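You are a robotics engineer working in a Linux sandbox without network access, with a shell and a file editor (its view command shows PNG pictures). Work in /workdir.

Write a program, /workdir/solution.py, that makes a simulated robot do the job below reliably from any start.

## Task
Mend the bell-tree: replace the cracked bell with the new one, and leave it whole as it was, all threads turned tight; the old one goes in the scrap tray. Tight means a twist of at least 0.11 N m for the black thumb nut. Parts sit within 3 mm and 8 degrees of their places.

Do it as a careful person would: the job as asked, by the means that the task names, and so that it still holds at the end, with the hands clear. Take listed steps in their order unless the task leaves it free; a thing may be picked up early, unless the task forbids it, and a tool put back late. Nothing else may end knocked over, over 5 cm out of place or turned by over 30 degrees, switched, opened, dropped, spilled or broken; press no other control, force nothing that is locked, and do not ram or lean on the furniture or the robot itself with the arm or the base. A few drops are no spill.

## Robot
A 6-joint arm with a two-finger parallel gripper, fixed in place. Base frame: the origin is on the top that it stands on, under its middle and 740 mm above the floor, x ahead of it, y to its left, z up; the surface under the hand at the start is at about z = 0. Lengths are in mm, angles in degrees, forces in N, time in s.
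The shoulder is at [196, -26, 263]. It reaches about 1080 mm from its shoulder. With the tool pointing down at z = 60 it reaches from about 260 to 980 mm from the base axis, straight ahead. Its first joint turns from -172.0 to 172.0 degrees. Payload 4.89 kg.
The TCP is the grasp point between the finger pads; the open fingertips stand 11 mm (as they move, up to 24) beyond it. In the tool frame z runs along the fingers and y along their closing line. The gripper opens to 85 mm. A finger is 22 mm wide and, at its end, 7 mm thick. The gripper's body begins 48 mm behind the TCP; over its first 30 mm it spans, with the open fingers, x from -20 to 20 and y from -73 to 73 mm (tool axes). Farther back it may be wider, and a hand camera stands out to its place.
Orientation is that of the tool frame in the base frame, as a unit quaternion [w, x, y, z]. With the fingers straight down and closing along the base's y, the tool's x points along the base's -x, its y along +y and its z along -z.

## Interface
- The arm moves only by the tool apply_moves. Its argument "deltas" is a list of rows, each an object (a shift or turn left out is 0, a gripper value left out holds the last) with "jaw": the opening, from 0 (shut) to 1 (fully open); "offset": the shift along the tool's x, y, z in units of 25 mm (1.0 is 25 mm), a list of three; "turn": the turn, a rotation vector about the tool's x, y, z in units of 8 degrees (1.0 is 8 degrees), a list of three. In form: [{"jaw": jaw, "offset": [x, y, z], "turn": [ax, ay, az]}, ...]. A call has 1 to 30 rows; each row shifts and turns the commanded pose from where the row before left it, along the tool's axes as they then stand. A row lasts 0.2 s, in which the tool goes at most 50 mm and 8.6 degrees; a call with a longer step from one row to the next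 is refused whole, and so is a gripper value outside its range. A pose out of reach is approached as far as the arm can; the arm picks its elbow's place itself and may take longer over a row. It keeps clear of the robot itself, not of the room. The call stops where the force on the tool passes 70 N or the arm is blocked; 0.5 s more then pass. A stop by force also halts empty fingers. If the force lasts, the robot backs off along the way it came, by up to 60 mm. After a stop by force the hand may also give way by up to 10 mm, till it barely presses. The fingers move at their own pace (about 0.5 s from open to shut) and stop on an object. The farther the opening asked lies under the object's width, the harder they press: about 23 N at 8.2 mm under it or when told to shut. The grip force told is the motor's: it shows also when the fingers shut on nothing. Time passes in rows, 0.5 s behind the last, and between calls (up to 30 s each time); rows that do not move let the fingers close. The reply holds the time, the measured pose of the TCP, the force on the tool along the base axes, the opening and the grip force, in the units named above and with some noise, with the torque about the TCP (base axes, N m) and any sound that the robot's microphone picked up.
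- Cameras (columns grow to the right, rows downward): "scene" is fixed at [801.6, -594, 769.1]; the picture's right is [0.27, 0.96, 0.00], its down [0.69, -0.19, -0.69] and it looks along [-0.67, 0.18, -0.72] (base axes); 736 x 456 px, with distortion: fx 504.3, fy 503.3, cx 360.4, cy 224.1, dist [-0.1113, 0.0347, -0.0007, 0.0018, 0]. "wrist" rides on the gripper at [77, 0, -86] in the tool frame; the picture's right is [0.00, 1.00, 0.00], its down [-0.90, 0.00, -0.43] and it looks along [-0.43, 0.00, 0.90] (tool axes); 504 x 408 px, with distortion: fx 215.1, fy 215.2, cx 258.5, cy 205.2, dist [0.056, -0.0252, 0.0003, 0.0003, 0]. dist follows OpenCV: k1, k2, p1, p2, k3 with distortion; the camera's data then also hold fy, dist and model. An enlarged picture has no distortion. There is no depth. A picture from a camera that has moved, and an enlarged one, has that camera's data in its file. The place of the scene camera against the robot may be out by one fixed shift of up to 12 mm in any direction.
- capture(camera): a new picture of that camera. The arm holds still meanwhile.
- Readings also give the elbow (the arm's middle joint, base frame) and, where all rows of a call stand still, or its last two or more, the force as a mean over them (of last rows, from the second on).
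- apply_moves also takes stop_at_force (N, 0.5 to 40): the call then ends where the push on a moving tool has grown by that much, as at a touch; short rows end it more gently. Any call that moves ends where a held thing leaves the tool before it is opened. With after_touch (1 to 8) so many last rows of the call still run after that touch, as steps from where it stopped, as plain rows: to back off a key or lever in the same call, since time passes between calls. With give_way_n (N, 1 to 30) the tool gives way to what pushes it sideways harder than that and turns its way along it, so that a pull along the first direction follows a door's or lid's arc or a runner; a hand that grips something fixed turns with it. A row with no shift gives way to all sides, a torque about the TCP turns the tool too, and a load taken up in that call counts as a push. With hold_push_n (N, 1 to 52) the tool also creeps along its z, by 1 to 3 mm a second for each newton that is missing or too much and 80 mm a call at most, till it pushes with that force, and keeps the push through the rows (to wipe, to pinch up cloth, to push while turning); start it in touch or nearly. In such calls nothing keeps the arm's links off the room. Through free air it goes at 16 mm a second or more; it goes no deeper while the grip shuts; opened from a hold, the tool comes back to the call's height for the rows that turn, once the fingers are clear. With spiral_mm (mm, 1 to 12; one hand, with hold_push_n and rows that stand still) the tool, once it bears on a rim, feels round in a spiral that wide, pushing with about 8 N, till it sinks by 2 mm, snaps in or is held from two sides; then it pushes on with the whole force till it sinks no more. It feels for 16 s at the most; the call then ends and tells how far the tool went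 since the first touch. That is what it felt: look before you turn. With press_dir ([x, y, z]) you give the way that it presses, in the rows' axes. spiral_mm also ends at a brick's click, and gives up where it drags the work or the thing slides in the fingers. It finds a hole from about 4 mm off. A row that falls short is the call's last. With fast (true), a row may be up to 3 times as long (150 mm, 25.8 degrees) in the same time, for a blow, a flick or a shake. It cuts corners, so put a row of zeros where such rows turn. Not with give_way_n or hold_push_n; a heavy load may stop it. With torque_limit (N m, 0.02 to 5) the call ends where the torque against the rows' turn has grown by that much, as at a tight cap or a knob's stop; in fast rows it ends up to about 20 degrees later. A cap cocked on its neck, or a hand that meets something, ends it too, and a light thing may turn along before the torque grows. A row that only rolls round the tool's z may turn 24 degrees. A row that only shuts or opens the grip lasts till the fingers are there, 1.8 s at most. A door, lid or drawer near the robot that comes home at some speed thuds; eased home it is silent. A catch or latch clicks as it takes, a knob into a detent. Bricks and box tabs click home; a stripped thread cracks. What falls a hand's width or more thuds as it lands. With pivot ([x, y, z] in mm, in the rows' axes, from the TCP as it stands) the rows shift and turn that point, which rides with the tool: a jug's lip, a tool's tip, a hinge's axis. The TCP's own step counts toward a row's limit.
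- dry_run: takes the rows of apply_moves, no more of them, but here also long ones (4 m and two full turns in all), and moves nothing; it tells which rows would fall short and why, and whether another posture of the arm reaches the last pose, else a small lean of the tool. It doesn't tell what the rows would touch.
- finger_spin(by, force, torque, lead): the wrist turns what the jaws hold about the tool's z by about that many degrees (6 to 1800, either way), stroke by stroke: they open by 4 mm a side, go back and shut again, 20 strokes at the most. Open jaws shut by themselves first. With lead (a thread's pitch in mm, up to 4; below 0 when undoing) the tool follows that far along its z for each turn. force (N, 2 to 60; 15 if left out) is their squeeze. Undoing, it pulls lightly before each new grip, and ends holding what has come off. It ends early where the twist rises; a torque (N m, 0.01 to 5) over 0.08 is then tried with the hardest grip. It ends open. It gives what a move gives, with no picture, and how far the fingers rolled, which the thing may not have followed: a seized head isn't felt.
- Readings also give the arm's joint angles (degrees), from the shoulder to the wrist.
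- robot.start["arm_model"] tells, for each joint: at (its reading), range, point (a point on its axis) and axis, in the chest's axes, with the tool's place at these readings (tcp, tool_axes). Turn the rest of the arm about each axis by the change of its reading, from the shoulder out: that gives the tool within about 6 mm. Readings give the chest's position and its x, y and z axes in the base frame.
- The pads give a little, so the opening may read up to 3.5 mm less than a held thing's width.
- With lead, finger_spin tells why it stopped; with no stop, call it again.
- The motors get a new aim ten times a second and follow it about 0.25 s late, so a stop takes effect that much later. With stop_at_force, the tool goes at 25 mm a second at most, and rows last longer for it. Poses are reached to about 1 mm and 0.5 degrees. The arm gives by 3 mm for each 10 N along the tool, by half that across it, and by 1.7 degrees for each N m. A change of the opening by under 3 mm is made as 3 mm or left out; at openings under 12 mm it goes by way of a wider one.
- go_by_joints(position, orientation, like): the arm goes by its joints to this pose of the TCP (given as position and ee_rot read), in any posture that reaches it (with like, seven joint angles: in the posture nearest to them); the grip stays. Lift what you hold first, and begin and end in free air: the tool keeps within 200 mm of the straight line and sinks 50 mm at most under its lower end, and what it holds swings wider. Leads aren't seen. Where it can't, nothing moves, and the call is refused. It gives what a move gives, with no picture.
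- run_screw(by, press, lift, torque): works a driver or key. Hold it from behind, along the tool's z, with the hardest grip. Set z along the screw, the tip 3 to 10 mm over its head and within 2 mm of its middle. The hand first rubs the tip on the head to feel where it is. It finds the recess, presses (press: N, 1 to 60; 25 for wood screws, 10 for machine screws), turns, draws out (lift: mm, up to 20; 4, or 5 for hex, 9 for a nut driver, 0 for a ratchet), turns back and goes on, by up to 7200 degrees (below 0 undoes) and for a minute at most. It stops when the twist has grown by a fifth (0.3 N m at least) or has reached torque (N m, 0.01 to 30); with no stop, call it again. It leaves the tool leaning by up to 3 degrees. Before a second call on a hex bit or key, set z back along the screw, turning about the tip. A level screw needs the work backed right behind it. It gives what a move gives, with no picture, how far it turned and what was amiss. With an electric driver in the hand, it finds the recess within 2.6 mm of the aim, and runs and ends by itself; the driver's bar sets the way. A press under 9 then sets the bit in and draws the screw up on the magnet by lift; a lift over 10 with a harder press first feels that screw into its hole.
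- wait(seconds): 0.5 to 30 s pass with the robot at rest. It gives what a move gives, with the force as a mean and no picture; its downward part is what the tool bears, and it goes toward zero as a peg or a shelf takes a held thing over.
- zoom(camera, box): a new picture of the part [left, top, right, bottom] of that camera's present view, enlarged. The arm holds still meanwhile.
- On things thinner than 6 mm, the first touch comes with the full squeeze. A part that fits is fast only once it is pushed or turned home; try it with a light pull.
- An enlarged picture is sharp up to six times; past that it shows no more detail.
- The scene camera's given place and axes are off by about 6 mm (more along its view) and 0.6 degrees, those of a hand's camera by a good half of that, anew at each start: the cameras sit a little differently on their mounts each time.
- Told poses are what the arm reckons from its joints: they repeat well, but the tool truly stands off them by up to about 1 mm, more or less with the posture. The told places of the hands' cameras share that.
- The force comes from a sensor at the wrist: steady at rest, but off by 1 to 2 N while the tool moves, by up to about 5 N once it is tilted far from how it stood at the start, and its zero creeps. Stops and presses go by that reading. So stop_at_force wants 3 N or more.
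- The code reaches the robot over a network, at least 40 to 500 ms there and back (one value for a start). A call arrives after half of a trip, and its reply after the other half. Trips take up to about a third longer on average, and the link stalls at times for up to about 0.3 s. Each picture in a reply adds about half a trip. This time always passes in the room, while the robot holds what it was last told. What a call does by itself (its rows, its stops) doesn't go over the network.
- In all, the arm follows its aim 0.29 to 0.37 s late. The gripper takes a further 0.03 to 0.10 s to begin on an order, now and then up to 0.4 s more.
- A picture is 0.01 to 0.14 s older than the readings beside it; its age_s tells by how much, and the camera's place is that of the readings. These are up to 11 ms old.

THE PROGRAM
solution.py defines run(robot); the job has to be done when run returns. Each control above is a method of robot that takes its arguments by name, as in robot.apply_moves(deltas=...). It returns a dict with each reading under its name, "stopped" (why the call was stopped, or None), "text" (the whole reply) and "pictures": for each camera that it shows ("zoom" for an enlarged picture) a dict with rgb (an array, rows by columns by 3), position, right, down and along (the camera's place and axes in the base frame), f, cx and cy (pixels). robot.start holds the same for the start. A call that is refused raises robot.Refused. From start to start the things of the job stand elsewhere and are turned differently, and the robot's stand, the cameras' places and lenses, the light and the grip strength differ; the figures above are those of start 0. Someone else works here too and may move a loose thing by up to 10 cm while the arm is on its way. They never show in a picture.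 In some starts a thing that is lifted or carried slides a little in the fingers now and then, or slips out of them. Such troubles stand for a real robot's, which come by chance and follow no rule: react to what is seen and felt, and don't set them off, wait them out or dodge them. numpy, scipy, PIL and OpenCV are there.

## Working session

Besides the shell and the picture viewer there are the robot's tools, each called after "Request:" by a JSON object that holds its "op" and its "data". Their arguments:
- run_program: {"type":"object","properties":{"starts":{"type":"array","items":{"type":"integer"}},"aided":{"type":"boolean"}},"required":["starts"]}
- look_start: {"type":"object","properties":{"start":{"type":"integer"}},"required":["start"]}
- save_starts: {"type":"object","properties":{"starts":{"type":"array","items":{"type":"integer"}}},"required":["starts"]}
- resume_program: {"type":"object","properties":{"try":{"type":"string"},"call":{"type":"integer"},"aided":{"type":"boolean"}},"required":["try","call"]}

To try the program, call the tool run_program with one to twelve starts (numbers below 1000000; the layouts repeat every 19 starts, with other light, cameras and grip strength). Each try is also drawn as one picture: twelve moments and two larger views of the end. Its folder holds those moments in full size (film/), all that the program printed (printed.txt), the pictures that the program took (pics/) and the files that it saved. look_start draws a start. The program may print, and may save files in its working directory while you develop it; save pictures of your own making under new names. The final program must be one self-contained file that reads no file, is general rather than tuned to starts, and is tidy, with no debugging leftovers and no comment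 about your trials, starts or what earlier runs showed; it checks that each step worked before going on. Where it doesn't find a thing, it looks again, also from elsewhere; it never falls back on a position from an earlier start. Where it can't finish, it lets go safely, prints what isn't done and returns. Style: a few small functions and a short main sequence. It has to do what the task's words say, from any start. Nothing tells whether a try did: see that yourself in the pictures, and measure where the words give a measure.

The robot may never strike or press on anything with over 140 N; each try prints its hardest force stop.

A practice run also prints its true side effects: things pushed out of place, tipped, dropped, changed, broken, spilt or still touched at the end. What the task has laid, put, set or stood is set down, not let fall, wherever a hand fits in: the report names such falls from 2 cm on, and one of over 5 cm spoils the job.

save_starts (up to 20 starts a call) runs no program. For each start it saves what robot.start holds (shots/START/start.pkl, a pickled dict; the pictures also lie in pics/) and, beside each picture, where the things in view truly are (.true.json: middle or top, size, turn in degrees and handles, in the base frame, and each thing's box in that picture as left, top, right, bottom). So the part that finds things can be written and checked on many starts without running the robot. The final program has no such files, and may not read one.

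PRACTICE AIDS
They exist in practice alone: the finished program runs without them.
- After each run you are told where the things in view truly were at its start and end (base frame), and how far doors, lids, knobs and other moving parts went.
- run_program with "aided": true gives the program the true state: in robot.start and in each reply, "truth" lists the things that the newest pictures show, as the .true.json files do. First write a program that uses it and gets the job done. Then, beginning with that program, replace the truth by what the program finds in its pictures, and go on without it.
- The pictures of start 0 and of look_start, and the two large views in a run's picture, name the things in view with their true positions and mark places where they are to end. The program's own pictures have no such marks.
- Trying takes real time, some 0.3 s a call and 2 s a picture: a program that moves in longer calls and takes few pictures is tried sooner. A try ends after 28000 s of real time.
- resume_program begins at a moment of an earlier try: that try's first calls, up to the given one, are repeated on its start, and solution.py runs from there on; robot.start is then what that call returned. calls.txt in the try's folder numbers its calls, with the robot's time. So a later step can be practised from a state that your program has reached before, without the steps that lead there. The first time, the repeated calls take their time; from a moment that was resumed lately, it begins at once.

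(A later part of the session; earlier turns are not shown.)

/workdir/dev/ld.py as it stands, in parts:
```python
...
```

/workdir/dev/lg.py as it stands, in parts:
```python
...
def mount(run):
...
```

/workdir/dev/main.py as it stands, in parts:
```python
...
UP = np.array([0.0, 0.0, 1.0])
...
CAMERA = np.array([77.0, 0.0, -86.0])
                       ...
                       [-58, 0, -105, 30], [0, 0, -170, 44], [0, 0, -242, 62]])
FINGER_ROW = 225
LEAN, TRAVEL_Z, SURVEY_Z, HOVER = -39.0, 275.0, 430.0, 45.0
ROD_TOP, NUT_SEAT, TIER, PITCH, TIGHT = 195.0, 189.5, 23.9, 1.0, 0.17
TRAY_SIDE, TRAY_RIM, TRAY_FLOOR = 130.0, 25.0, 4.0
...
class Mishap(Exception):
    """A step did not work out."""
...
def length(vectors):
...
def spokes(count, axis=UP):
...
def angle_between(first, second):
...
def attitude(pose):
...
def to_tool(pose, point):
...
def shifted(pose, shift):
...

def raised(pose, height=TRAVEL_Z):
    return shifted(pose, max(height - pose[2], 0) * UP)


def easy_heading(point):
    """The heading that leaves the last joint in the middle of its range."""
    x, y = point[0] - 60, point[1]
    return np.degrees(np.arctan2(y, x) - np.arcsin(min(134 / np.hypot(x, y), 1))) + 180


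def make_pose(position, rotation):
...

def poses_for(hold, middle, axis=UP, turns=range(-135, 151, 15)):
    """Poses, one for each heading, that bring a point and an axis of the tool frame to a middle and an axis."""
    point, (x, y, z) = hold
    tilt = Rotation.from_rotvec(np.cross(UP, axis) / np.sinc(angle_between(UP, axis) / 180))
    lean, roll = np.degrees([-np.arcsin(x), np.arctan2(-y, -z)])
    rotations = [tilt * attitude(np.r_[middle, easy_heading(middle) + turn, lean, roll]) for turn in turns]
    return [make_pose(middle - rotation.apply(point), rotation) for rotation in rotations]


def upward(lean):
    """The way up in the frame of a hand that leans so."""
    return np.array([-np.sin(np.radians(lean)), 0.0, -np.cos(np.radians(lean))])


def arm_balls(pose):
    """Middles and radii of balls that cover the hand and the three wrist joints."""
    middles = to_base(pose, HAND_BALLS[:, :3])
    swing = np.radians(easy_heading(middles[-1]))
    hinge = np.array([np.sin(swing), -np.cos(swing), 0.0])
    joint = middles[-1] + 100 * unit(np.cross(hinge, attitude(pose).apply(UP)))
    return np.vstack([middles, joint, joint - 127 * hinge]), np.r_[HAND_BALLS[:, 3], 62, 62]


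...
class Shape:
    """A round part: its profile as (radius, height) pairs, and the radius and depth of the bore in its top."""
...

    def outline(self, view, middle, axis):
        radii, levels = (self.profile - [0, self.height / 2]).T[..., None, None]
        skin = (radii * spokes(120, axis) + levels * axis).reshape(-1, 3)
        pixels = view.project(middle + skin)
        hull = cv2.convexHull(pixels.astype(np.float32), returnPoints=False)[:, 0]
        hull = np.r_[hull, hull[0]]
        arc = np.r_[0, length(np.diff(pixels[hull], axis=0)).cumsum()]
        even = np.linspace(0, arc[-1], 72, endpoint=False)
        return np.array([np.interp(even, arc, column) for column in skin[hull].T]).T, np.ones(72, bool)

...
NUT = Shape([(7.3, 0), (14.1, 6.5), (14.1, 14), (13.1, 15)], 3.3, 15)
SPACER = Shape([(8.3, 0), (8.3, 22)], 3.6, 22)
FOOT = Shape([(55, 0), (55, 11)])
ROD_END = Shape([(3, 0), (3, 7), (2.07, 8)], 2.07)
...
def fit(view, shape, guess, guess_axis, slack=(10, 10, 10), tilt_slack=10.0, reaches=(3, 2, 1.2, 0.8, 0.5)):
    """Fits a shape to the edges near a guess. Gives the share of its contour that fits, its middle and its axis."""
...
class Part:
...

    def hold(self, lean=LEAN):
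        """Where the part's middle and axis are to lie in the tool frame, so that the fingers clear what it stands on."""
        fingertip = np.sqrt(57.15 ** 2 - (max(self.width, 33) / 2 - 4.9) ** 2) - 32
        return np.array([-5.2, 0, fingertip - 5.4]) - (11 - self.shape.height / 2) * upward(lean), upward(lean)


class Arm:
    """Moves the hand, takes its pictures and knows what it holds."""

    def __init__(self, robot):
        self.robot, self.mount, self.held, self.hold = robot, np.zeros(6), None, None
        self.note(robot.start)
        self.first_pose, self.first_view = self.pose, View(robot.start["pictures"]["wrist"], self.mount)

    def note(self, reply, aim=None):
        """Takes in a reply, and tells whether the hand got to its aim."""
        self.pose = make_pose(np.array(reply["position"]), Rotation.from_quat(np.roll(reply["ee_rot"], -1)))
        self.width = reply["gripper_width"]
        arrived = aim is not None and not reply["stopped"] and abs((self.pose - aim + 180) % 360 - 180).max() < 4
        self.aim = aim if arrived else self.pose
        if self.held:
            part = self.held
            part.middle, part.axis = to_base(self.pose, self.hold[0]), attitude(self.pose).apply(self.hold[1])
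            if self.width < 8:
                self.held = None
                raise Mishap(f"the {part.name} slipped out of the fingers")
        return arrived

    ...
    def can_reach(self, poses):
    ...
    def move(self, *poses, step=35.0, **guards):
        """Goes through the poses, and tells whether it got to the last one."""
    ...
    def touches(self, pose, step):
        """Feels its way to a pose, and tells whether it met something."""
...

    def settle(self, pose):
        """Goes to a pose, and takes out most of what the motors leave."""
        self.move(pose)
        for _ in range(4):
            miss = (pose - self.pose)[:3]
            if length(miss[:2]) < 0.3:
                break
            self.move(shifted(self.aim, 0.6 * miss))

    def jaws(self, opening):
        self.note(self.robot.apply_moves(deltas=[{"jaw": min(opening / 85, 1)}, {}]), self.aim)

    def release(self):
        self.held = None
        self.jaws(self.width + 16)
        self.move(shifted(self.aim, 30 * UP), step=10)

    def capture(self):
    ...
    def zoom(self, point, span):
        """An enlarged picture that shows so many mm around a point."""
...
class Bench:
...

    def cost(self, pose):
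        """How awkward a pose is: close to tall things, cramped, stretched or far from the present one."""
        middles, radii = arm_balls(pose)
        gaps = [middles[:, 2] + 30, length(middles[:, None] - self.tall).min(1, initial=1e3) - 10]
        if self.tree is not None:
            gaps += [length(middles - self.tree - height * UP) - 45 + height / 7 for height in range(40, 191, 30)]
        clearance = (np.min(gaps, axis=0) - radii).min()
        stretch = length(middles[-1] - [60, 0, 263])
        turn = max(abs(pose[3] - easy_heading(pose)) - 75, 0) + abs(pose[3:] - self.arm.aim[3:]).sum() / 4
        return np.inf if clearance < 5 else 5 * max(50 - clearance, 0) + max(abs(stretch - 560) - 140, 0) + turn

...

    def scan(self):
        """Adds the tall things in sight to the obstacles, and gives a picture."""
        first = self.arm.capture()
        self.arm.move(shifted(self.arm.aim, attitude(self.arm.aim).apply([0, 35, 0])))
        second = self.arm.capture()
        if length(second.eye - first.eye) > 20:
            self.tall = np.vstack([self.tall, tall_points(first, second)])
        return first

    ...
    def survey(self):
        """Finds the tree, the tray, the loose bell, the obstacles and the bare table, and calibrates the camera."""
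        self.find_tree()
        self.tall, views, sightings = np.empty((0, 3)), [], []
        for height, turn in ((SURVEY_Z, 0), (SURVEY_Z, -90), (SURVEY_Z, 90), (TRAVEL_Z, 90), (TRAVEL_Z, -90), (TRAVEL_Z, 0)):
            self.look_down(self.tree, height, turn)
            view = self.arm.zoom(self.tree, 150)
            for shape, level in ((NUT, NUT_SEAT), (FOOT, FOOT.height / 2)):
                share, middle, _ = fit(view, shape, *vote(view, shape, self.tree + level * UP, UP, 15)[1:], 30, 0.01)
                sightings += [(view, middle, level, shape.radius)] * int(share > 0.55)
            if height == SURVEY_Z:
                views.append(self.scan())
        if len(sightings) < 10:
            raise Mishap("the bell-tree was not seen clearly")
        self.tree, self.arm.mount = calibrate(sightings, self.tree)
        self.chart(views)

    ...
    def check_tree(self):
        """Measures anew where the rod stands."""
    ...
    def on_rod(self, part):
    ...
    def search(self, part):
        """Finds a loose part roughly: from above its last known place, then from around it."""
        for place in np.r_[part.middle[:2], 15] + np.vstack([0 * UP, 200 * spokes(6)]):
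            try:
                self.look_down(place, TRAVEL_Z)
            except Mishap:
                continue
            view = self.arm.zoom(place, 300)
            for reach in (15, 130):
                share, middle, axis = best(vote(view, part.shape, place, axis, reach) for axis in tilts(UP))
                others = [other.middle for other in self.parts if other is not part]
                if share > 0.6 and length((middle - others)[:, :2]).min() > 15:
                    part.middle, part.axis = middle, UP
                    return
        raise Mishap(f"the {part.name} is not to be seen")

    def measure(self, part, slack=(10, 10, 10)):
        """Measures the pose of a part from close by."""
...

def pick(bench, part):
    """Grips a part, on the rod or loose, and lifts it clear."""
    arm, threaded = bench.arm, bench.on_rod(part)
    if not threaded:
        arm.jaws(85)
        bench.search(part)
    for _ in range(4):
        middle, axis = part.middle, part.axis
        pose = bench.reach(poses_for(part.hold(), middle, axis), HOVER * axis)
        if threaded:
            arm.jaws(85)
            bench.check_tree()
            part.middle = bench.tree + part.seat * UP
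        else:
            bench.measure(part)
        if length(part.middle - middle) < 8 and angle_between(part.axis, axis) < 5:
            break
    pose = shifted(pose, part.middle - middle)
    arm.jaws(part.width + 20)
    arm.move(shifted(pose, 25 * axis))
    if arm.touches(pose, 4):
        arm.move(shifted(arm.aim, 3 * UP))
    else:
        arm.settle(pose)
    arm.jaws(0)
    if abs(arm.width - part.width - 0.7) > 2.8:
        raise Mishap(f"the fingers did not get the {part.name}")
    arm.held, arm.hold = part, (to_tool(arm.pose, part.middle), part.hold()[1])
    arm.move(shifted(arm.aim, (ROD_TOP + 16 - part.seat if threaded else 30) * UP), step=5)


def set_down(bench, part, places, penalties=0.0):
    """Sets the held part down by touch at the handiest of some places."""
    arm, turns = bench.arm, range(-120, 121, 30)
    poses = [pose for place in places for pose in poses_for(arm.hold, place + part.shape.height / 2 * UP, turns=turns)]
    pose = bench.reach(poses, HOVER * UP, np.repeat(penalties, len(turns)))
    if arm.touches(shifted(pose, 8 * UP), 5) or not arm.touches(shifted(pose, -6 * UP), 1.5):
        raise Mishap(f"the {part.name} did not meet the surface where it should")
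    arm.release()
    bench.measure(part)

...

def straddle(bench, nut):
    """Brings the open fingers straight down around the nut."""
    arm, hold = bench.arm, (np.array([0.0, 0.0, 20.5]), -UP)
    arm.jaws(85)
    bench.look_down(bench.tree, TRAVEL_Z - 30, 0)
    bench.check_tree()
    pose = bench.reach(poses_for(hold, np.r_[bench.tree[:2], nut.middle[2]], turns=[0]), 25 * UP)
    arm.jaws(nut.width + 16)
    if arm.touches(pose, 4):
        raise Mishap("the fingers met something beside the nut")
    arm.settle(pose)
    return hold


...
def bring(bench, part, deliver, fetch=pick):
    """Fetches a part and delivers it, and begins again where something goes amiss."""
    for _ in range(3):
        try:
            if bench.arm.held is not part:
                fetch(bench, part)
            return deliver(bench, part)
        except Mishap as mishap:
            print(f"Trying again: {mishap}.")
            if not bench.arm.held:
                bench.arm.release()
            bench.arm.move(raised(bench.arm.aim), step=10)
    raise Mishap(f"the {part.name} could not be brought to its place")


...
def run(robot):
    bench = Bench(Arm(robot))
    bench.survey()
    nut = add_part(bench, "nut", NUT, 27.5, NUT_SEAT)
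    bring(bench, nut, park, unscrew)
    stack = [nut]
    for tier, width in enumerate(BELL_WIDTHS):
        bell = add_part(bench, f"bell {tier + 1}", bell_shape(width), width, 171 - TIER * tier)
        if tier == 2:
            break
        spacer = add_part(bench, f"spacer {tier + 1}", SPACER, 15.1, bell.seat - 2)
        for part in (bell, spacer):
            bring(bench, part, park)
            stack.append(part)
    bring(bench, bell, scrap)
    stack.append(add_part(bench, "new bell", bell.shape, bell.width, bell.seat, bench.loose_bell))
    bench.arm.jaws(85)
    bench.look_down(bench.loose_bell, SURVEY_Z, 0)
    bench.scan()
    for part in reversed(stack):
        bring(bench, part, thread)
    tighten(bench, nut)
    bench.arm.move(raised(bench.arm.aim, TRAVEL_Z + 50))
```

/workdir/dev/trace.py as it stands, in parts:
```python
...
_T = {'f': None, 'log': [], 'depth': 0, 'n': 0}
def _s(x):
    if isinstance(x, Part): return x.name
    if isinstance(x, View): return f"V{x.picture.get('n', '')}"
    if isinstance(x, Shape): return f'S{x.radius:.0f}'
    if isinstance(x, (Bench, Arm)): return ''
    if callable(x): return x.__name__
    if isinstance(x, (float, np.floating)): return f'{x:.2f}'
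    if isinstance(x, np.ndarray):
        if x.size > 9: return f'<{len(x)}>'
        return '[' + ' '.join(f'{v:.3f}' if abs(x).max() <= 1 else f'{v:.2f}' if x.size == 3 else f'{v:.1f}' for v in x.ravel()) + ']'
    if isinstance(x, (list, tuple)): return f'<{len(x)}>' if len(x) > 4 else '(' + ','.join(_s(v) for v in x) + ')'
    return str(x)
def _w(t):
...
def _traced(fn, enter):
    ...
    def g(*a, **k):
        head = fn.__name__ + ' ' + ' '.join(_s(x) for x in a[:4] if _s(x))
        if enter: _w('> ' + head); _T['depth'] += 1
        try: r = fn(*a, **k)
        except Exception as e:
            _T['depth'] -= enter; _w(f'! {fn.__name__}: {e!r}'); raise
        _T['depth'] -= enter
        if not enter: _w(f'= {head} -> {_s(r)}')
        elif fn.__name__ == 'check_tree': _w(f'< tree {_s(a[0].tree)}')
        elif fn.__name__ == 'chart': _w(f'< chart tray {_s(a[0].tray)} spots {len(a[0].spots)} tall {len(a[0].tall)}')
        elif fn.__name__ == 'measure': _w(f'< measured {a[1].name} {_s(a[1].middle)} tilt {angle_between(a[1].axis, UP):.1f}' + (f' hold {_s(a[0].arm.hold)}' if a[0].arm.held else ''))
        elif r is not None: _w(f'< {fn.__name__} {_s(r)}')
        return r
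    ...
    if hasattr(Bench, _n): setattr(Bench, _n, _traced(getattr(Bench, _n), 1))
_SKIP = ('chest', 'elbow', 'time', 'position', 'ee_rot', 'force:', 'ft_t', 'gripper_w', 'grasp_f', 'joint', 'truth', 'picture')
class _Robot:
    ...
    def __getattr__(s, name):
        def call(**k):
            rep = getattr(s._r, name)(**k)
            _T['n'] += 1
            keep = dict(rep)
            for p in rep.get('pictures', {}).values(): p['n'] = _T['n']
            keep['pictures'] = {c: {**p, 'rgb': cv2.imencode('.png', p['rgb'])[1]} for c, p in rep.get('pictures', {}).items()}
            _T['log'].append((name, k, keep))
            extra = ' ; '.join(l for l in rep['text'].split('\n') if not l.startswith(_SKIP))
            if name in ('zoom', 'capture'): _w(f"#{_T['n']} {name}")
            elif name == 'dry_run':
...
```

```bash
cd /workdir; python - <<'E'
import re
s=open('dev/main.py').read()
def rep(a,b):
    global s
    assert s.count(a)==1,(s.count(a),a); s=s.replace(a,b)
def between(a,b,new):
    global s
    i=s.index(a); j=s.index(b,i) if b else len(s); s=s[:i]+new+s[j:]
rep('LEAN, TRAVEL_Z, SURVEY_Z, HOVER = -39.0, 275.0, 430.0, 45.0','LEAN, TRAVEL_Z, LOOK_Z, SURVEY_Z, HOVER = -39.0, 232.0, 380.0, 540.0, 40.0')
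rep('FINGER_ROW = 225','FINGER_ROW, PAD = 225, 11.0')
rep('SPACER = Shape([(8.3, 0), (8.3, 22)], 3.6, 22)','SPACER = Shape([(8, 0), (8, 22)], 3.5, 22)')
between('def raised','def easy_heading','''def raised(pose, height):
    return shifted(pose, max(height - pose[2], 0) * UP)


''')
between('def poses_for','def upward','''def poses_for(hold, middle, axis=UP, turns=TURNS):
    """Poses, one for each heading, that bring a point and an axis of the tool frame to a middle and an axis."""
    point, (x, y, z) = hold
    tilt = Rotation.from_rotvec(np.cross(UP, axis) / np.sinc(angle_between(UP, axis) / 180))
    lean, roll = np.degrees([-np.arcsin(x), np.arctan2(-y, -z)])
    rotations = [tilt * attitude(np.r_[middle, easy_heading(middle) + turn, lean, roll]) for turn in turns]
    return [make_pose(middle - rotation.apply(point), rotation) for rotation in rotations]


''')
rep('FINGER_ROW, PAD','TURNS = np.arange(-135, 151, 15)\nFINGER_ROW, PAD')
rep('def arm_balls','''def pad_middle(opening):
    """The middle of the square that ends the finger pads, in the tool frame."""
    return np.array([0, 0, np.sqrt(57.15 ** 2 - (max(opening, 33) / 2 - 4.9) ** 2) - 32 - PAD])


def pad_depth(lean):
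    """How far the pads' lowest corner lies under their middle."""
    return PAD * abs(upward(lean)).sum()


def arm_balls''')
rep('''    def outline(self''','''    def extent(self, axis):
        """How far the part reaches below its middle when its axis points so."""
        return (self.profile @ [length(axis[:2]), -axis[2]]).max() + axis[2] * self.height / 2

    def outline(self''')
between('    def hold(self, lean','class Arm','''    def grips(self):
        """Poses that grip the part, with a penalty each. A fallen part is taken so that the hand can right it."""
        tilt, pad = angle_between(self.axis, UP), pad_middle(self.width)
        foot = self.middle - self.shape.height / 2 * self.axis
        if tilt < 32:
            return [(pose, 15 * abs(lean - LEAN) + 4 * abs(pose[5])) for lean in (LEAN, -50, -25, -10)
                    for pose in poses_for((pad, upward(lean)), foot + pad_depth(lean) * self.axis, self.axis)]
        centre = foot + pad_depth(45) * self.axis
        centre[2] = max(centre[2], self.middle[2] - self.shape.extent(self.axis) + pad_depth(45) + 1)
        turn = np.degrees(np.arctan2(self.axis[1], self.axis[0])) - easy_heading(centre)
        return [(pose, 8 * (50 - lean)) for lean in (50, 25, 0, -25) for side in ((1,) if tilt > 160 else (1, -1))
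                for pose in poses_for((pad, upward(side * lean)), centre, UP, TURNS if tilt > 160 else [turn + 90 * (1 - side)])]


''')
rep('''            if self.width < 8:''','''            if self.width < part.width - 6 or "left the tool" in reply["text"]:''')
between('    def settle','    def jaws','''    def settle(self, pose, tolerance):
        """Takes out most of what the motors leave between the hand and a pose close by."""
        for _ in range(3):
            miss = (pose - self.pose)[:3]
            if length(miss) > tolerance:
                self.move(shifted(self.aim, miss * (0.6 if length(miss) < 1.5 else 1.0)))

''')
rep('''        self.jaws(self.width + 16)
        self.move(shifted(self.aim, 30 * UP), step=10)''','''        self.jaws(self.width + 16)
        self.move(shifted(self.aim, HOVER * UP), step=10)
        self.jaws(85)''')
between('    def cost(self','    def scan','''    def clearance(self, middles, radii):
        """The least gap between some balls and the tree or other tall things."""
        gaps = [length(middles[:, None] - self.tall).min(1, initial=1e3) - 10]
        if self.tree is not None:
            gaps += [length(middles - self.tree - height * UP) - 45 + height / 7 for height in range(40, 191, 30)]
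        return (np.min(gaps, axis=0) - radii).min()

    def cost(self, pose):
        """How awkward a pose is: close to tall things, cramped, stretched or far from the present one."""
        middles, radii = arm_balls(pose)
        gap, stretch = self.clearance(middles, radii), length(middles[-1] - [60, 0, 263])
        turn = max(abs(pose[3] - easy_heading(pose)) - 75, 0) + abs(pose[3:] - self.arm.aim[3:]).sum() / 2
        if gap < 3 or min(middles[:, 2] - radii) < 0:
            return np.inf
        return 5 * max(50 - gap, 0) + max(abs(stretch - 560) - 140, 0) + turn

    def route(self, goal):
        """The way to a pose: straight if it is near, else up, across and down, over the tree if need be."""
        start = self.arm.aim
        if length((goal - start)[:2]) < 25 and abs(goal - start)[3:].max() < 22:
            return [goal]
        for height in (80, TRAVEL_Z, TRAVEL_Z + 40, TRAVEL_Z + 80):
            ends = raised(start, height), raised(goal, height)
            passing = np.linspace(*ends, 14)
            beside_tree = self.tree is None or length((passing[:, :3] - self.tree)[:, :2]).min() > 120
            if (beside_tree or height >= TRAVEL_Z) and min(self.clearance(*arm_balls(pose)) for pose in passing) > 12:
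                break
        return [*ends, goal]

    def reach(self, choices, shift=0 * UP):
        """Goes to the handiest of some poses with penalties, but for a shift. Gives that pose."""
        costs = np.array([self.cost(pose) + penalty for pose, penalty in choices])
        for index in np.argsort(costs)[:min(np.isfinite(costs).sum(), 50)]:
            pose = choices[index][0]
            route = self.route(shifted(pose, shift))
            if self.arm.can_reach(route + [pose]):
                if not self.arm.move(*route):
                    raise Mishap("the arm was stopped on its way")
                return pose
        raise Mishap("the hand has no clear way there")

    def look_down(self, place, height, turn=None):
        """Brings the camera over a place, or behind it if a held part would hide it."""
        camera = CAMERA + (100 if self.arm.held else 0) * upward(-115)
        poses = poses_for((camera, upward(-25)), np.r_[place[:2], height])
        self.reach(list(zip(poses, 0 * TURNS if turn is None else 5 * abs(TURNS - turn))))

''')
rep('(TRAVEL_Z, 90), (TRAVEL_Z, -90), (TRAVEL_Z, 0))','(LOOK_Z, 90), (LOOK_Z, -90), (LOOK_Z, 0))')
rep('self.look_down(place, TRAVEL_Z)','self.look_down(place, LOOK_Z)')
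between('def pick(','def straddle','''def pick(bench, part):
    """Grips a part, on the rod or loose, and lifts it clear."""
    arm, threaded = bench.arm, bench.on_rod(part)
    if not threaded:
        bench.search(part)
    for _ in range(4):
        middle, axis = part.middle, part.axis
        way = axis if axis[2] > 0.85 else UP
        pose = bench.reach(part.grips(), HOVER * way)
        if threaded:
            bench.check_tree()
            part.middle = bench.tree + part.seat * UP
        else:
            bench.measure(part)
        if length(part.middle - middle) < 8 and angle_between(part.axis, axis) < 3:
            break
    pose = shifted(pose, part.middle - middle)
    arm.jaws(part.width + 14)
    if arm.touches(pose, 5):
        arm.move(shifted(arm.aim, 2 * UP))
    else:
        arm.settle(pose, 0.8)
    arm.jaws(0)
    if abs(arm.width - part.width - 1) > 2.6:
        raise Mishap(f"the fingers did not get the {part.name}")
    arm.held, arm.hold = part, (to_tool(arm.pose, part.middle) * [1, 0, 1], attitude(arm.pose).inv().apply(part.axis))
    arm.move(shifted(arm.aim, (ROD_TOP - 6 - part.seat + part.shape.depth if threaded else 15) * UP), step=8)


def set_down(bench, part, places, penalties):
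    """Sets the held part down by touch at the handiest of some places."""
    arm, turns = bench.arm, range(-120, 121, 30)
    choices = [(pose, penalty) for place, penalty in zip(places, penalties)
               for pose in poses_for(arm.hold, place + part.shape.height / 2 * UP, turns=turns)]
    pose = bench.reach(choices, 28 * UP)
    arm.zoom(part.middle, 130)
    if arm.touches(shifted(pose, 6 * UP), 5) or not arm.touches(shifted(pose, -6 * UP), 1.5):
        raise Mishap(f"the {part.name} did not meet the surface where it should")
    arm.release()
    bench.measure(part)


def park(bench, part):
    """Sets the held part on the bare table near the tree, well apart from the others."""
    others = [other.middle for other in bench.parts if other is not part]
    apart = length((bench.spots[:, None] - [bench.loose_bell, *others])[..., :2]).min(1)
    spots = bench.spots[(apart > 80) & (length(bench.spots - bench.tree) > 125)]
    spots = spots[np.argsort(length(spots - bench.tree))[:240:8]]
    set_down(bench, part, spots, length(spots - bench.tree))


def scrap(bench, part):
    """Sets the held part down in the middle of the tray."""
    set_down(bench, part, [bench.tray + TRAY_FLOOR * UP], [0])


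def thread(bench, part):
    """Lowers the held part over the rod until it sits."""
    arm, entry = bench.arm, ROD_TOP - part.shape.height / 2 + part.shape.depth
    bench.measure(part)
    seated = bench.reach([(pose, 0) for pose in poses_for(arm.hold, bench.tree + part.seat * UP)], (entry + 4 - part.seat) * UP)
    for nudge in np.vstack([0 * UP, 0 * UP, spokes(6)]):
        bench.measure(part)
        end = bench.tree + (ROD_TOP - ROD_END.height / 2) * UP
        fit(arm.zoom(end, 30), ROD_END, end, UP, (2, 2, 0.01), 0.01, (1.2, 0.8, 0.5, 0.3))
        pose = shifted(arm.pose, (bench.tree + nudge - part.middle) * [1, 1, 0])
        arm.settle(pose, 0.6)
        _w(f'OFFSET {_s(part.middle - bench.tree)}')
        for level, step in ((entry - 4, 1), (min(part.seat + 5, entry - 4), 5), (part.seat - 5, 1.5)):
            if arm.touches(shifted(arm.aim, (bench.tree[2] + level - part.middle[2]) * UP), step):
                break
        _w(f'SEATED {_s(part.middle - bench.tree)} seat {part.seat}')
        if part.middle[2] - bench.tree[2] < (entry - 4 if part.shape is NUT else part.seat + 3):
            arm.release()
            return bench.check_tree()
        arm.move(shifted(arm.aim, (entry + 4 - part.middle[2]) * UP), step=5)
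    raise Mishap(f"the {part.name} does not go onto the rod")


''')
rep('bench.look_down(bench.tree, TRAVEL_Z - 30, 0)','bench.look_down(bench.tree, LOOK_Z - 20, 0)')
rep("pose = bench.reach(poses_for(hold, np.r_[bench.tree[:2], nut.middle[2]], turns=[0]), 25 * UP)","pose = bench.reach([(poses_for(hold, np.r_[bench.tree[:2], nut.middle[2]], turns=[0])[0], 0)], 25 * UP)")
rep('''    arm.settle(pose)
    return hold''','''    arm.settle(pose, 0.5)
    return hold''')
rep("bench.arm.move(raised(bench.arm.aim), step=10)","bench.arm.move(raised(bench.arm.aim, TRAVEL_Z), step=10)")
rep('''    bench.arm.jaws(85)
    bench.look_down(bench.loose''','''    bench.look_down(bench.loose''')
open('dev/main.py','w').write(s)
t=open('dev/trace.py').read()
t=t.replace("elif fn.__name__ == 'chart': _w(f'","elif fn.__name__ == 'chart': _w(f'MOUNT {a[0].arm.mount.round(4).tolist()}'); _T['log'][0][2]['bench'] = (a[0].tall, a[0].spots); _w(f'")
t=t.replace("    if callable(x)","    if type(x).__name__ == 'generator': return ''\n    if callable(x)")
t=t.replace("'truth', 'picture')","'truth', 'picture', 'mean force')")
t=t.replace("extra = ' ; '.join(l for l in rep['text'].split('\\n') if not l.startswith(_SKIP))","extra = ' ; '.join(l for l in rep['text'].split('\\n') if not l.startswith(_SKIP)).replace('the force on the tool changed by as much as was asked', 'TOUCH').split('; the commanded pose')[0]")
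open('dev/trace.py','w').write(t)
E
cat dev/main.py dev/trace.py > solution.py; python -c "import solution"
```

```text
(no output)
```

Request:
{"op": "run_program", "data": {"starts": [11,6,8], "aided": true}}

```text
start 11: the program ran to its end; ended at 778 s after 352 calls; force stops 0; side effects: none; picture: runs/012_start11/film.png
truly, at the start (base frame, mm): bell tree stand middle [551.0, -286.0, 97.0], turned 159.0 degrees; brass bell middle [551.0, -286.0, 52.0], turned 159.0 degrees; brass bell middle [551.0, -286.0, 75.0], turned 159.0 degrees; brass bell middle [551.0, -286.0, 99.0], turned 159.0 degrees; new bell middle [381.0, -129.0, 23.0], turned -165.0 degrees; brass bell middle [551.0, -286.0, 147.0], turned 159.0 degrees; brass bell middle [551.0, -286.0, 171.0], turned 159.0 degrees; black thumb nut middle [551.0, -286.0, 190.0], turned 159.0 degrees; cracked bell middle [551.0, -286.0, 123.0], turned 159.0 degrees; scrap tray top [731.0, -215.0, 4.0], turned 171.0 degrees; bell tree leaflet middle [234.0, -474.0, 133.0], turned -168.0 degrees; felted board middle [324.0, -175.0, 6.0], turned 176.0 degrees
truly, at the end (base frame, mm): bell tree stand middle [552.0, -286.0, 97.0], turned 159.0 degrees; brass bell middle [552.0, -286.0, 52.0], turned 159.0 degrees; brass bell middle [552.0, -286.0, 75.0], turned 159.0 degrees; brass bell middle [552.0, -286.0, 99.0], turned 159.0 degrees; new bell middle [551.0, -286.0, 123.0], turned -164.0 degrees; brass bell middle [551.0, -286.0, 147.0], turned 174.0 degrees; steel spacer middle [552.0, -286.0, 169.0], turned 160.0 degrees; brass bell middle [551.0, -286.0, 171.0], turned 144.0 degrees; black thumb nut middle [552.0, -286.0, 190.0], turned 167.0 degrees; cracked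 bell middle [729.0, -216.0, 15.0], turned -171.0 degrees; scrap tray top [731.0, -215.0, 4.0], turned 171.0 degrees; scrap tray middle [731.0, -215.0, 13.0], turned 171.0 degrees; felted board middle [324.0, -175.0, 6.0], turned 176.0 degrees; bell tree leaflet middle [234.0, -474.0, 133.0], turned -168.0 degrees

start 6: the program ran to its end; ended at 764 s after 324 calls; force stops 0; side effects: none; picture: runs/012_start6/film.png
truly, at the start (base frame, mm): bell tree stand middle [304.0, -493.0, 97.0], turned 134.0 degrees; brass bell middle [304.0, -493.0, 52.0], turned 134.0 degrees; brass bell middle [304.0, -493.0, 75.0], turned 134.0 degrees; brass bell middle [304.0, -493.0, 99.0], turned 134.0 degrees; new bell middle [125.0, -329.0, 23.0], turned 122.0 degrees; brass bell middle [304.0, -493.0, 147.0], turned 134.0 degrees; brass bell middle [304.0, -493.0, 171.0], turned 134.0 degrees; black thumb nut middle [304.0, -493.0, 190.0], turned 134.0 degrees; cracked bell middle [304.0, -493.0, 123.0], turned 134.0 degrees; scrap tray top [364.0, -668.0, 4.0], turned 135.0 degrees
truly, at the end (base frame, mm): bell tree stand middle [304.0, -493.0, 97.0], turned 134.0 degrees; brass bell middle [304.0, -492.0, 52.0], turned 134.0 degrees; brass bell middle [304.0, -492.0, 75.0], turned 134.0 degrees; brass bell middle [304.0, -493.0, 99.0], turned 134.0 degrees; steel spacer middle [305.0, -492.0, 121.0], turned 130.0 degrees; new bell middle [304.0, -493.0, 123.0], turned 122.0 degrees; steel spacer middle [304.0, -492.0, 145.0], turned 101.0 degrees; brass bell middle [304.0, -493.0, 147.0], turned 108.0 degrees; steel spacer middle [304.0, -493.0, 169.0], turned 76.0 degrees; brass bell middle [304.0, -493.0, 171.0], turned 139.0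 degrees; black thumb nut middle [304.0, -493.0, 190.0], turned 155.0 degrees; cracked bell middle [363.0, -667.0, 15.0], turned 117.0 degrees; scrap tray top [364.0, -668.0, 4.0], turned 135.0 degrees; scrap tray middle [364.0, -668.0, 13.0], turned 135.0 degrees; felted board middle [65.0, -372.0, 6.0], turned 124.0 degrees

start 8: the program ran to its end; ended at 923 s after 342 calls; force stops 0; side effects: none; picture: runs/012_start8/film.png
truly, at the start (base frame, mm): bell tree stand middle [219.0, -521.0, 97.0], turned 115.0 degrees; brass bell middle [219.0, -521.0, 52.0], turned 115.0 degrees; brass bell middle [219.0, -521.0, 75.0], turned 115.0 degrees; brass bell middle [219.0, -521.0, 99.0], turned 115.0 degrees; new bell middle [-20.0, -309.0, 18.0], turned -31.0 degrees; brass bell middle [219.0, -521.0, 147.0], turned 115.0 degrees; brass bell middle [219.0, -521.0, 171.0], turned 115.0 degrees; black thumb nut middle [219.0, -521.0, 190.0], turned 115.0 degrees; cracked bell middle [219.0, -521.0, 123.0], turned 115.0 degrees; scrap tray top [364.0, -598.0, 4.0], turned 135.0 degrees
truly, at the end (base frame, mm): bell tree stand middle [219.0, -521.0, 97.0], turned 115.0 degrees; brass bell middle [219.0, -521.0, 52.0], turned 115.0 degrees; brass bell middle [219.0, -521.0, 75.0], turned 115.0 degrees; brass bell middle [219.0, -521.0, 99.0], turned 115.0 degrees; new bell middle [219.0, -520.0, 123.0], turned -33.0 degrees; steel spacer middle [219.0, -520.0, 145.0], turned 115.0 degrees; brass bell middle [220.0, -521.0, 147.0], turned 51.0 degrees; steel spacer middle [219.0, -521.0, 169.0], turned 132.0 degrees; brass bell middle [219.0, -521.0, 171.0], turned 99.0 degrees; black thumb nut middle [219.0, -521.0, 190.0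], turned 121.0 degrees; cracked bell middle [361.0, -597.0, 15.0], turned 79.0 degrees; scrap tray top [364.0, -598.0, 4.0], turned 135.0 degrees; scrap tray middle [364.0, -598.0, 13.0], turned 135.0 degrees; felted board middle [76.0, -309.0, 6.0], turned 137.0 degrees
```

```bash
cd /workdir; for s in 11 6 8; do echo == $s; awk '/> thread/{f=1} f' runs/012_start$s/trace.txt | grep -E 'OFFSET|SEATED' | sed 's/^ *//' | paste - - | cut -c1-90; awk '/> tighten/{f=1} f' runs/012_start$s/trace.txt | grep -E 'finger|cpu' | cut -c1-260; grep -c dry runs/012_start$s/trace.txt; done; awk '/> thread spacer 2/{f=1} /> bring bell 2 thread/{f=0} f' runs/012_start11/trace.txt | grep -v -E 'best|zoom' | cut -c1-150;  python dev/lg.py 6 320 $(for s in 11 6 8; do echo 012_start$s; grep -E '^  = fit V[0-9]+ S3 ' runs/012_start$s/trace.txt | sed -E 's/.*fit V([0-9]+).*/\1/'; done)
```

```text
== 11
OFFSET [-0.50 -0.19 189.39]	SEATED [-0.30 -0.39 123.69] seat 123.2
OFFSET [-0.37 -0.29 209.48]	SEATED [0.03 -0.49 145.68] seat 145.1
OFFSET [-0.00 0.43 190.73]	SEATED [-0.30 -0.37 147.43] seat 147.1
OFFSET [0.23 -0.03 209.77]	SEATED [-0.87 -0.53 205.27] seat 169.0
OFFSET [0.33 -0.01 210.72]	SEATED [-0.67 -0.61 205.82] seat 169.0
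OFFSET [-1.29 -0.45 209.48]	SEATED [-0.30 -0.25 174.88] seat 169.0
OFFSET [-0.67 -1.22 211.10]	SEATED [-0.21 -1.32 170.62] seat 169.0
OFFSET [0.48 -0.02 188.96]	SEATED [0.27 -0.35 172.28] seat 171.0
OFFSET [0.59 -0.11 205.17]	SEATED [0.59 -0.11 200.87] seat 189.5
OFFSET [-0.12 0.78 206.98]	SEATED [-0.35 -0.17 195.70] seat 189.5
 #345 finger t652 p[550.8,-286.9,213.7] F[0.3,1.0,-0.2] w42.5  fingers rolled: 720.0 ; strokes: 6
 #346 finger t704 p[550.6,-287.0,212.0] F[0.3,0.8,0.2] w42.5  fingers rolled: 720.0 ; strokes: 6
 #347 finger t757 p[550.5,-287.0,210.4] F[0.3,0.9,0.4] w42.5  fingers rolled: 720.0 ; strokes: 6
 #348 finger t773 p[550.6,-287.0,210.5] F[0.5,1.1,0.1] w42.5  fingers rolled: 46.0 ; strokes: 2 ; stopped: the twist at the wrist rose to the torque asked for
cpu 17
0
== 6
OFFSET [-0.44 -0.08 189.61]	SEATED [-0.64 -0.38 124.01] seat 123.2
OFFSET [0.10 0.23 210.26]	SEATED [0.30 -0.07 146.06] seat 145.1
OFFSET [0.30 -0.25 190.42]	SEATED [0.30 -0.45 147.72] seat 147.1
OFFSET [-0.47 0.31 210.36]	SEATED [-0.36 -0.15 170.18] seat 169.0
OFFSET [-0.08 -0.22 190.55]	SEATED [-0.28 -0.62 172.45] seat 171.0
OFFSET [-0.12 -0.05 210.79]	SEATED [-0.54 -0.48 195.29] seat 189.5
 #317 finger t639 p[303.6,-492.7,214.1] F[0.2,0.2,-0.5] w41.5  fingers rolled: 720.0 ; strokes: 6
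 #318 finger t691 p[303.8,-493.2,213.1] F[-0.3,0.8,-0.5] w41.5  fingers rolled: 720.0 ; strokes: 6
 #319 finger t743 p[303.5,-492.9,210.6] F[0.0,0.0,-0.4] w41.5  fingers rolled: 720.0 ; strokes: 6
 #320 finger t759 p[303.7,-493.7,210.5] F[-0.3,0.3,-0.8] w41.5  fingers rolled: 46.0 ; strokes: 2 ; stopped: the twist at the wrist rose to the torque asked for
cpu 15
0
== 8
OFFSET [-0.46 0.45 190.26]	SEATED [-0.76 0.95 124.86] seat 123.2
OFFSET [0.37 0.38 210.81]	SEATED [0.28 0.31 147.22] seat 145.1
OFFSET [-0.43 0.16 191.31]	SEATED [0.17 0.07 147.52] seat 147.1
OFFSET [-0.51 0.16 210.71]	SEATED [-0.35 0.03 170.83] seat 169.0
OFFSET [-0.09 -0.15 189.91]	SEATED [-0.59 -0.25 172.31] seat 171.0
OFFSET [0.33 0.07 206.55]	SEATED [-0.11 0.37 195.66] seat 189.5
 #335 finger t793 p[219.1,-521.3,214.8] F[-0.5,-0.1,-0.4] w42.5  fingers rolled: 720.0 ; strokes: 6
 #336 finger t846 p[218.8,-521.2,212.4] F[-0.5,0.2,0.2] w42.5  fingers rolled: 720.0 ; strokes: 6
 #337 finger t898 p[218.9,-520.2,209.8] F[-0.5,0.2,-0.5] w42.5  fingers rolled: 720.0 ; strokes: 6
 #338 finger t916 p[218.8,-521.4,209.8] F[-0.3,0.3,-0.1] w42.5  fingers rolled: 46.0 ; strokes: 2 ; stopped: the twist at the wrist rose to the torque asked for
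cpu 15
17
 > thread spacer 2
  > measure spacer 2
   = fit V187 S8 [551.69 -458.39 26.27] [0.008 -0.003 1.000] -> (0.99,[551.64 -457.57 25.90],[0.013 -0.007 1.000])
   = fit V187 S8 [551.69 -458.39 26.27] [0.008 -0.003 1.000] -> (0.99,[551.64 -457.57 25.90],[0.013 -0.007 1.000])
  < measured spacer 2 [551.64 -457.57 25.90] tilt 0.8 hold ([-2.96 -0.38 17.82],[0.621 -0.009 -0.784])
  > reach <20> [0.00 0.00 64.90]
   #189 apply_ t430 p[560.3,-285.5,226.0] F[0.3,-1.0,0.5] w16.5  
  < reach [560.0 -286.4 160.8 181.1 -38.4 0.7]
  > measure spacer 2
   = fit V190 S8 [551.63 -286.27 210.16] [-0.004 -0.000 1.000] -> (1.00,[551.74 -286.31 209.78],[-0.002 0.004 1.000])
   = fit V190 S8 [551.63 -286.27 210.16] [-0.004 -0.000 1.000] -> (1.00,[551.74 -286.31 209.78],[-0.002 0.004 1.000])
  < measured spacer 2 [551.74 -286.31 209.78] tilt 0.2 hold ([-3.29 -0.42 18.06],[0.619 -0.006 -0.785])
  = fit V191 S3 [551.32 -287.16 190.90] [0.000 0.000 1.000] -> (0.82,[551.23 -287.09 190.90],[-0.000 -0.000 1.000])
  #192 apply_ t432 p[560.3,-285.9,226.0] F[0.1,-1.2,0.6] w16.5  
  #193 apply_ t433 p[559.5,-286.7,225.6] F[-0.1,-1.0,0.4] w16.5  
  #194 apply_ t434 p[559.5,-286.6,225.6] F[-0.2,-1.2,0.6] w16.5  
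  OFFSET [-0.37 -0.29 209.48]
  #195 apply_ t436 p[559.8,-286.5,218.9] F[0.4,-0.8,0.7] w16.5 G 
  #196 apply_ t439 p[560.1,-286.7,165.7] F[0.1,-1.1,0.4] w16.5 G 
  #197 apply_ t441 p[559.9,-286.8,161.8] F[-0.2,-1.4,1.9] w16.5 G stopped in row 5: TOUCH
  SEATED [0.03 -0.49 145.68] seat 145.1
  #198 apply_ t442 p[559.9,-286.8,161.8] F[-0.1,-1.2,0.7] w32.5  
  #199 apply_ t444 p[560.1,-286.7,202.1] F[-0.2,-1.0,0.5] w32.5  
  #200 apply_ t445 p[560.2,-286.8,202.0] F[-0.4,-0.8,0.5] w85.2  
  > check_tree 
   = fit V201 S55 [550.18 -288.39 5.40] [0.000 0.000 1.000] -> (1.00,[550.99 -287.38 5.40],[0.000 0.000 1.000])
   = fit V202 S3 [550.99 -287.38 190.90] [0.000 0.000 1.000] -> (0.94,[551.16 -287.24 190.90],[-0.000 0.000 1.000])
  < tree [551.16 -287.24 -0.10]
```

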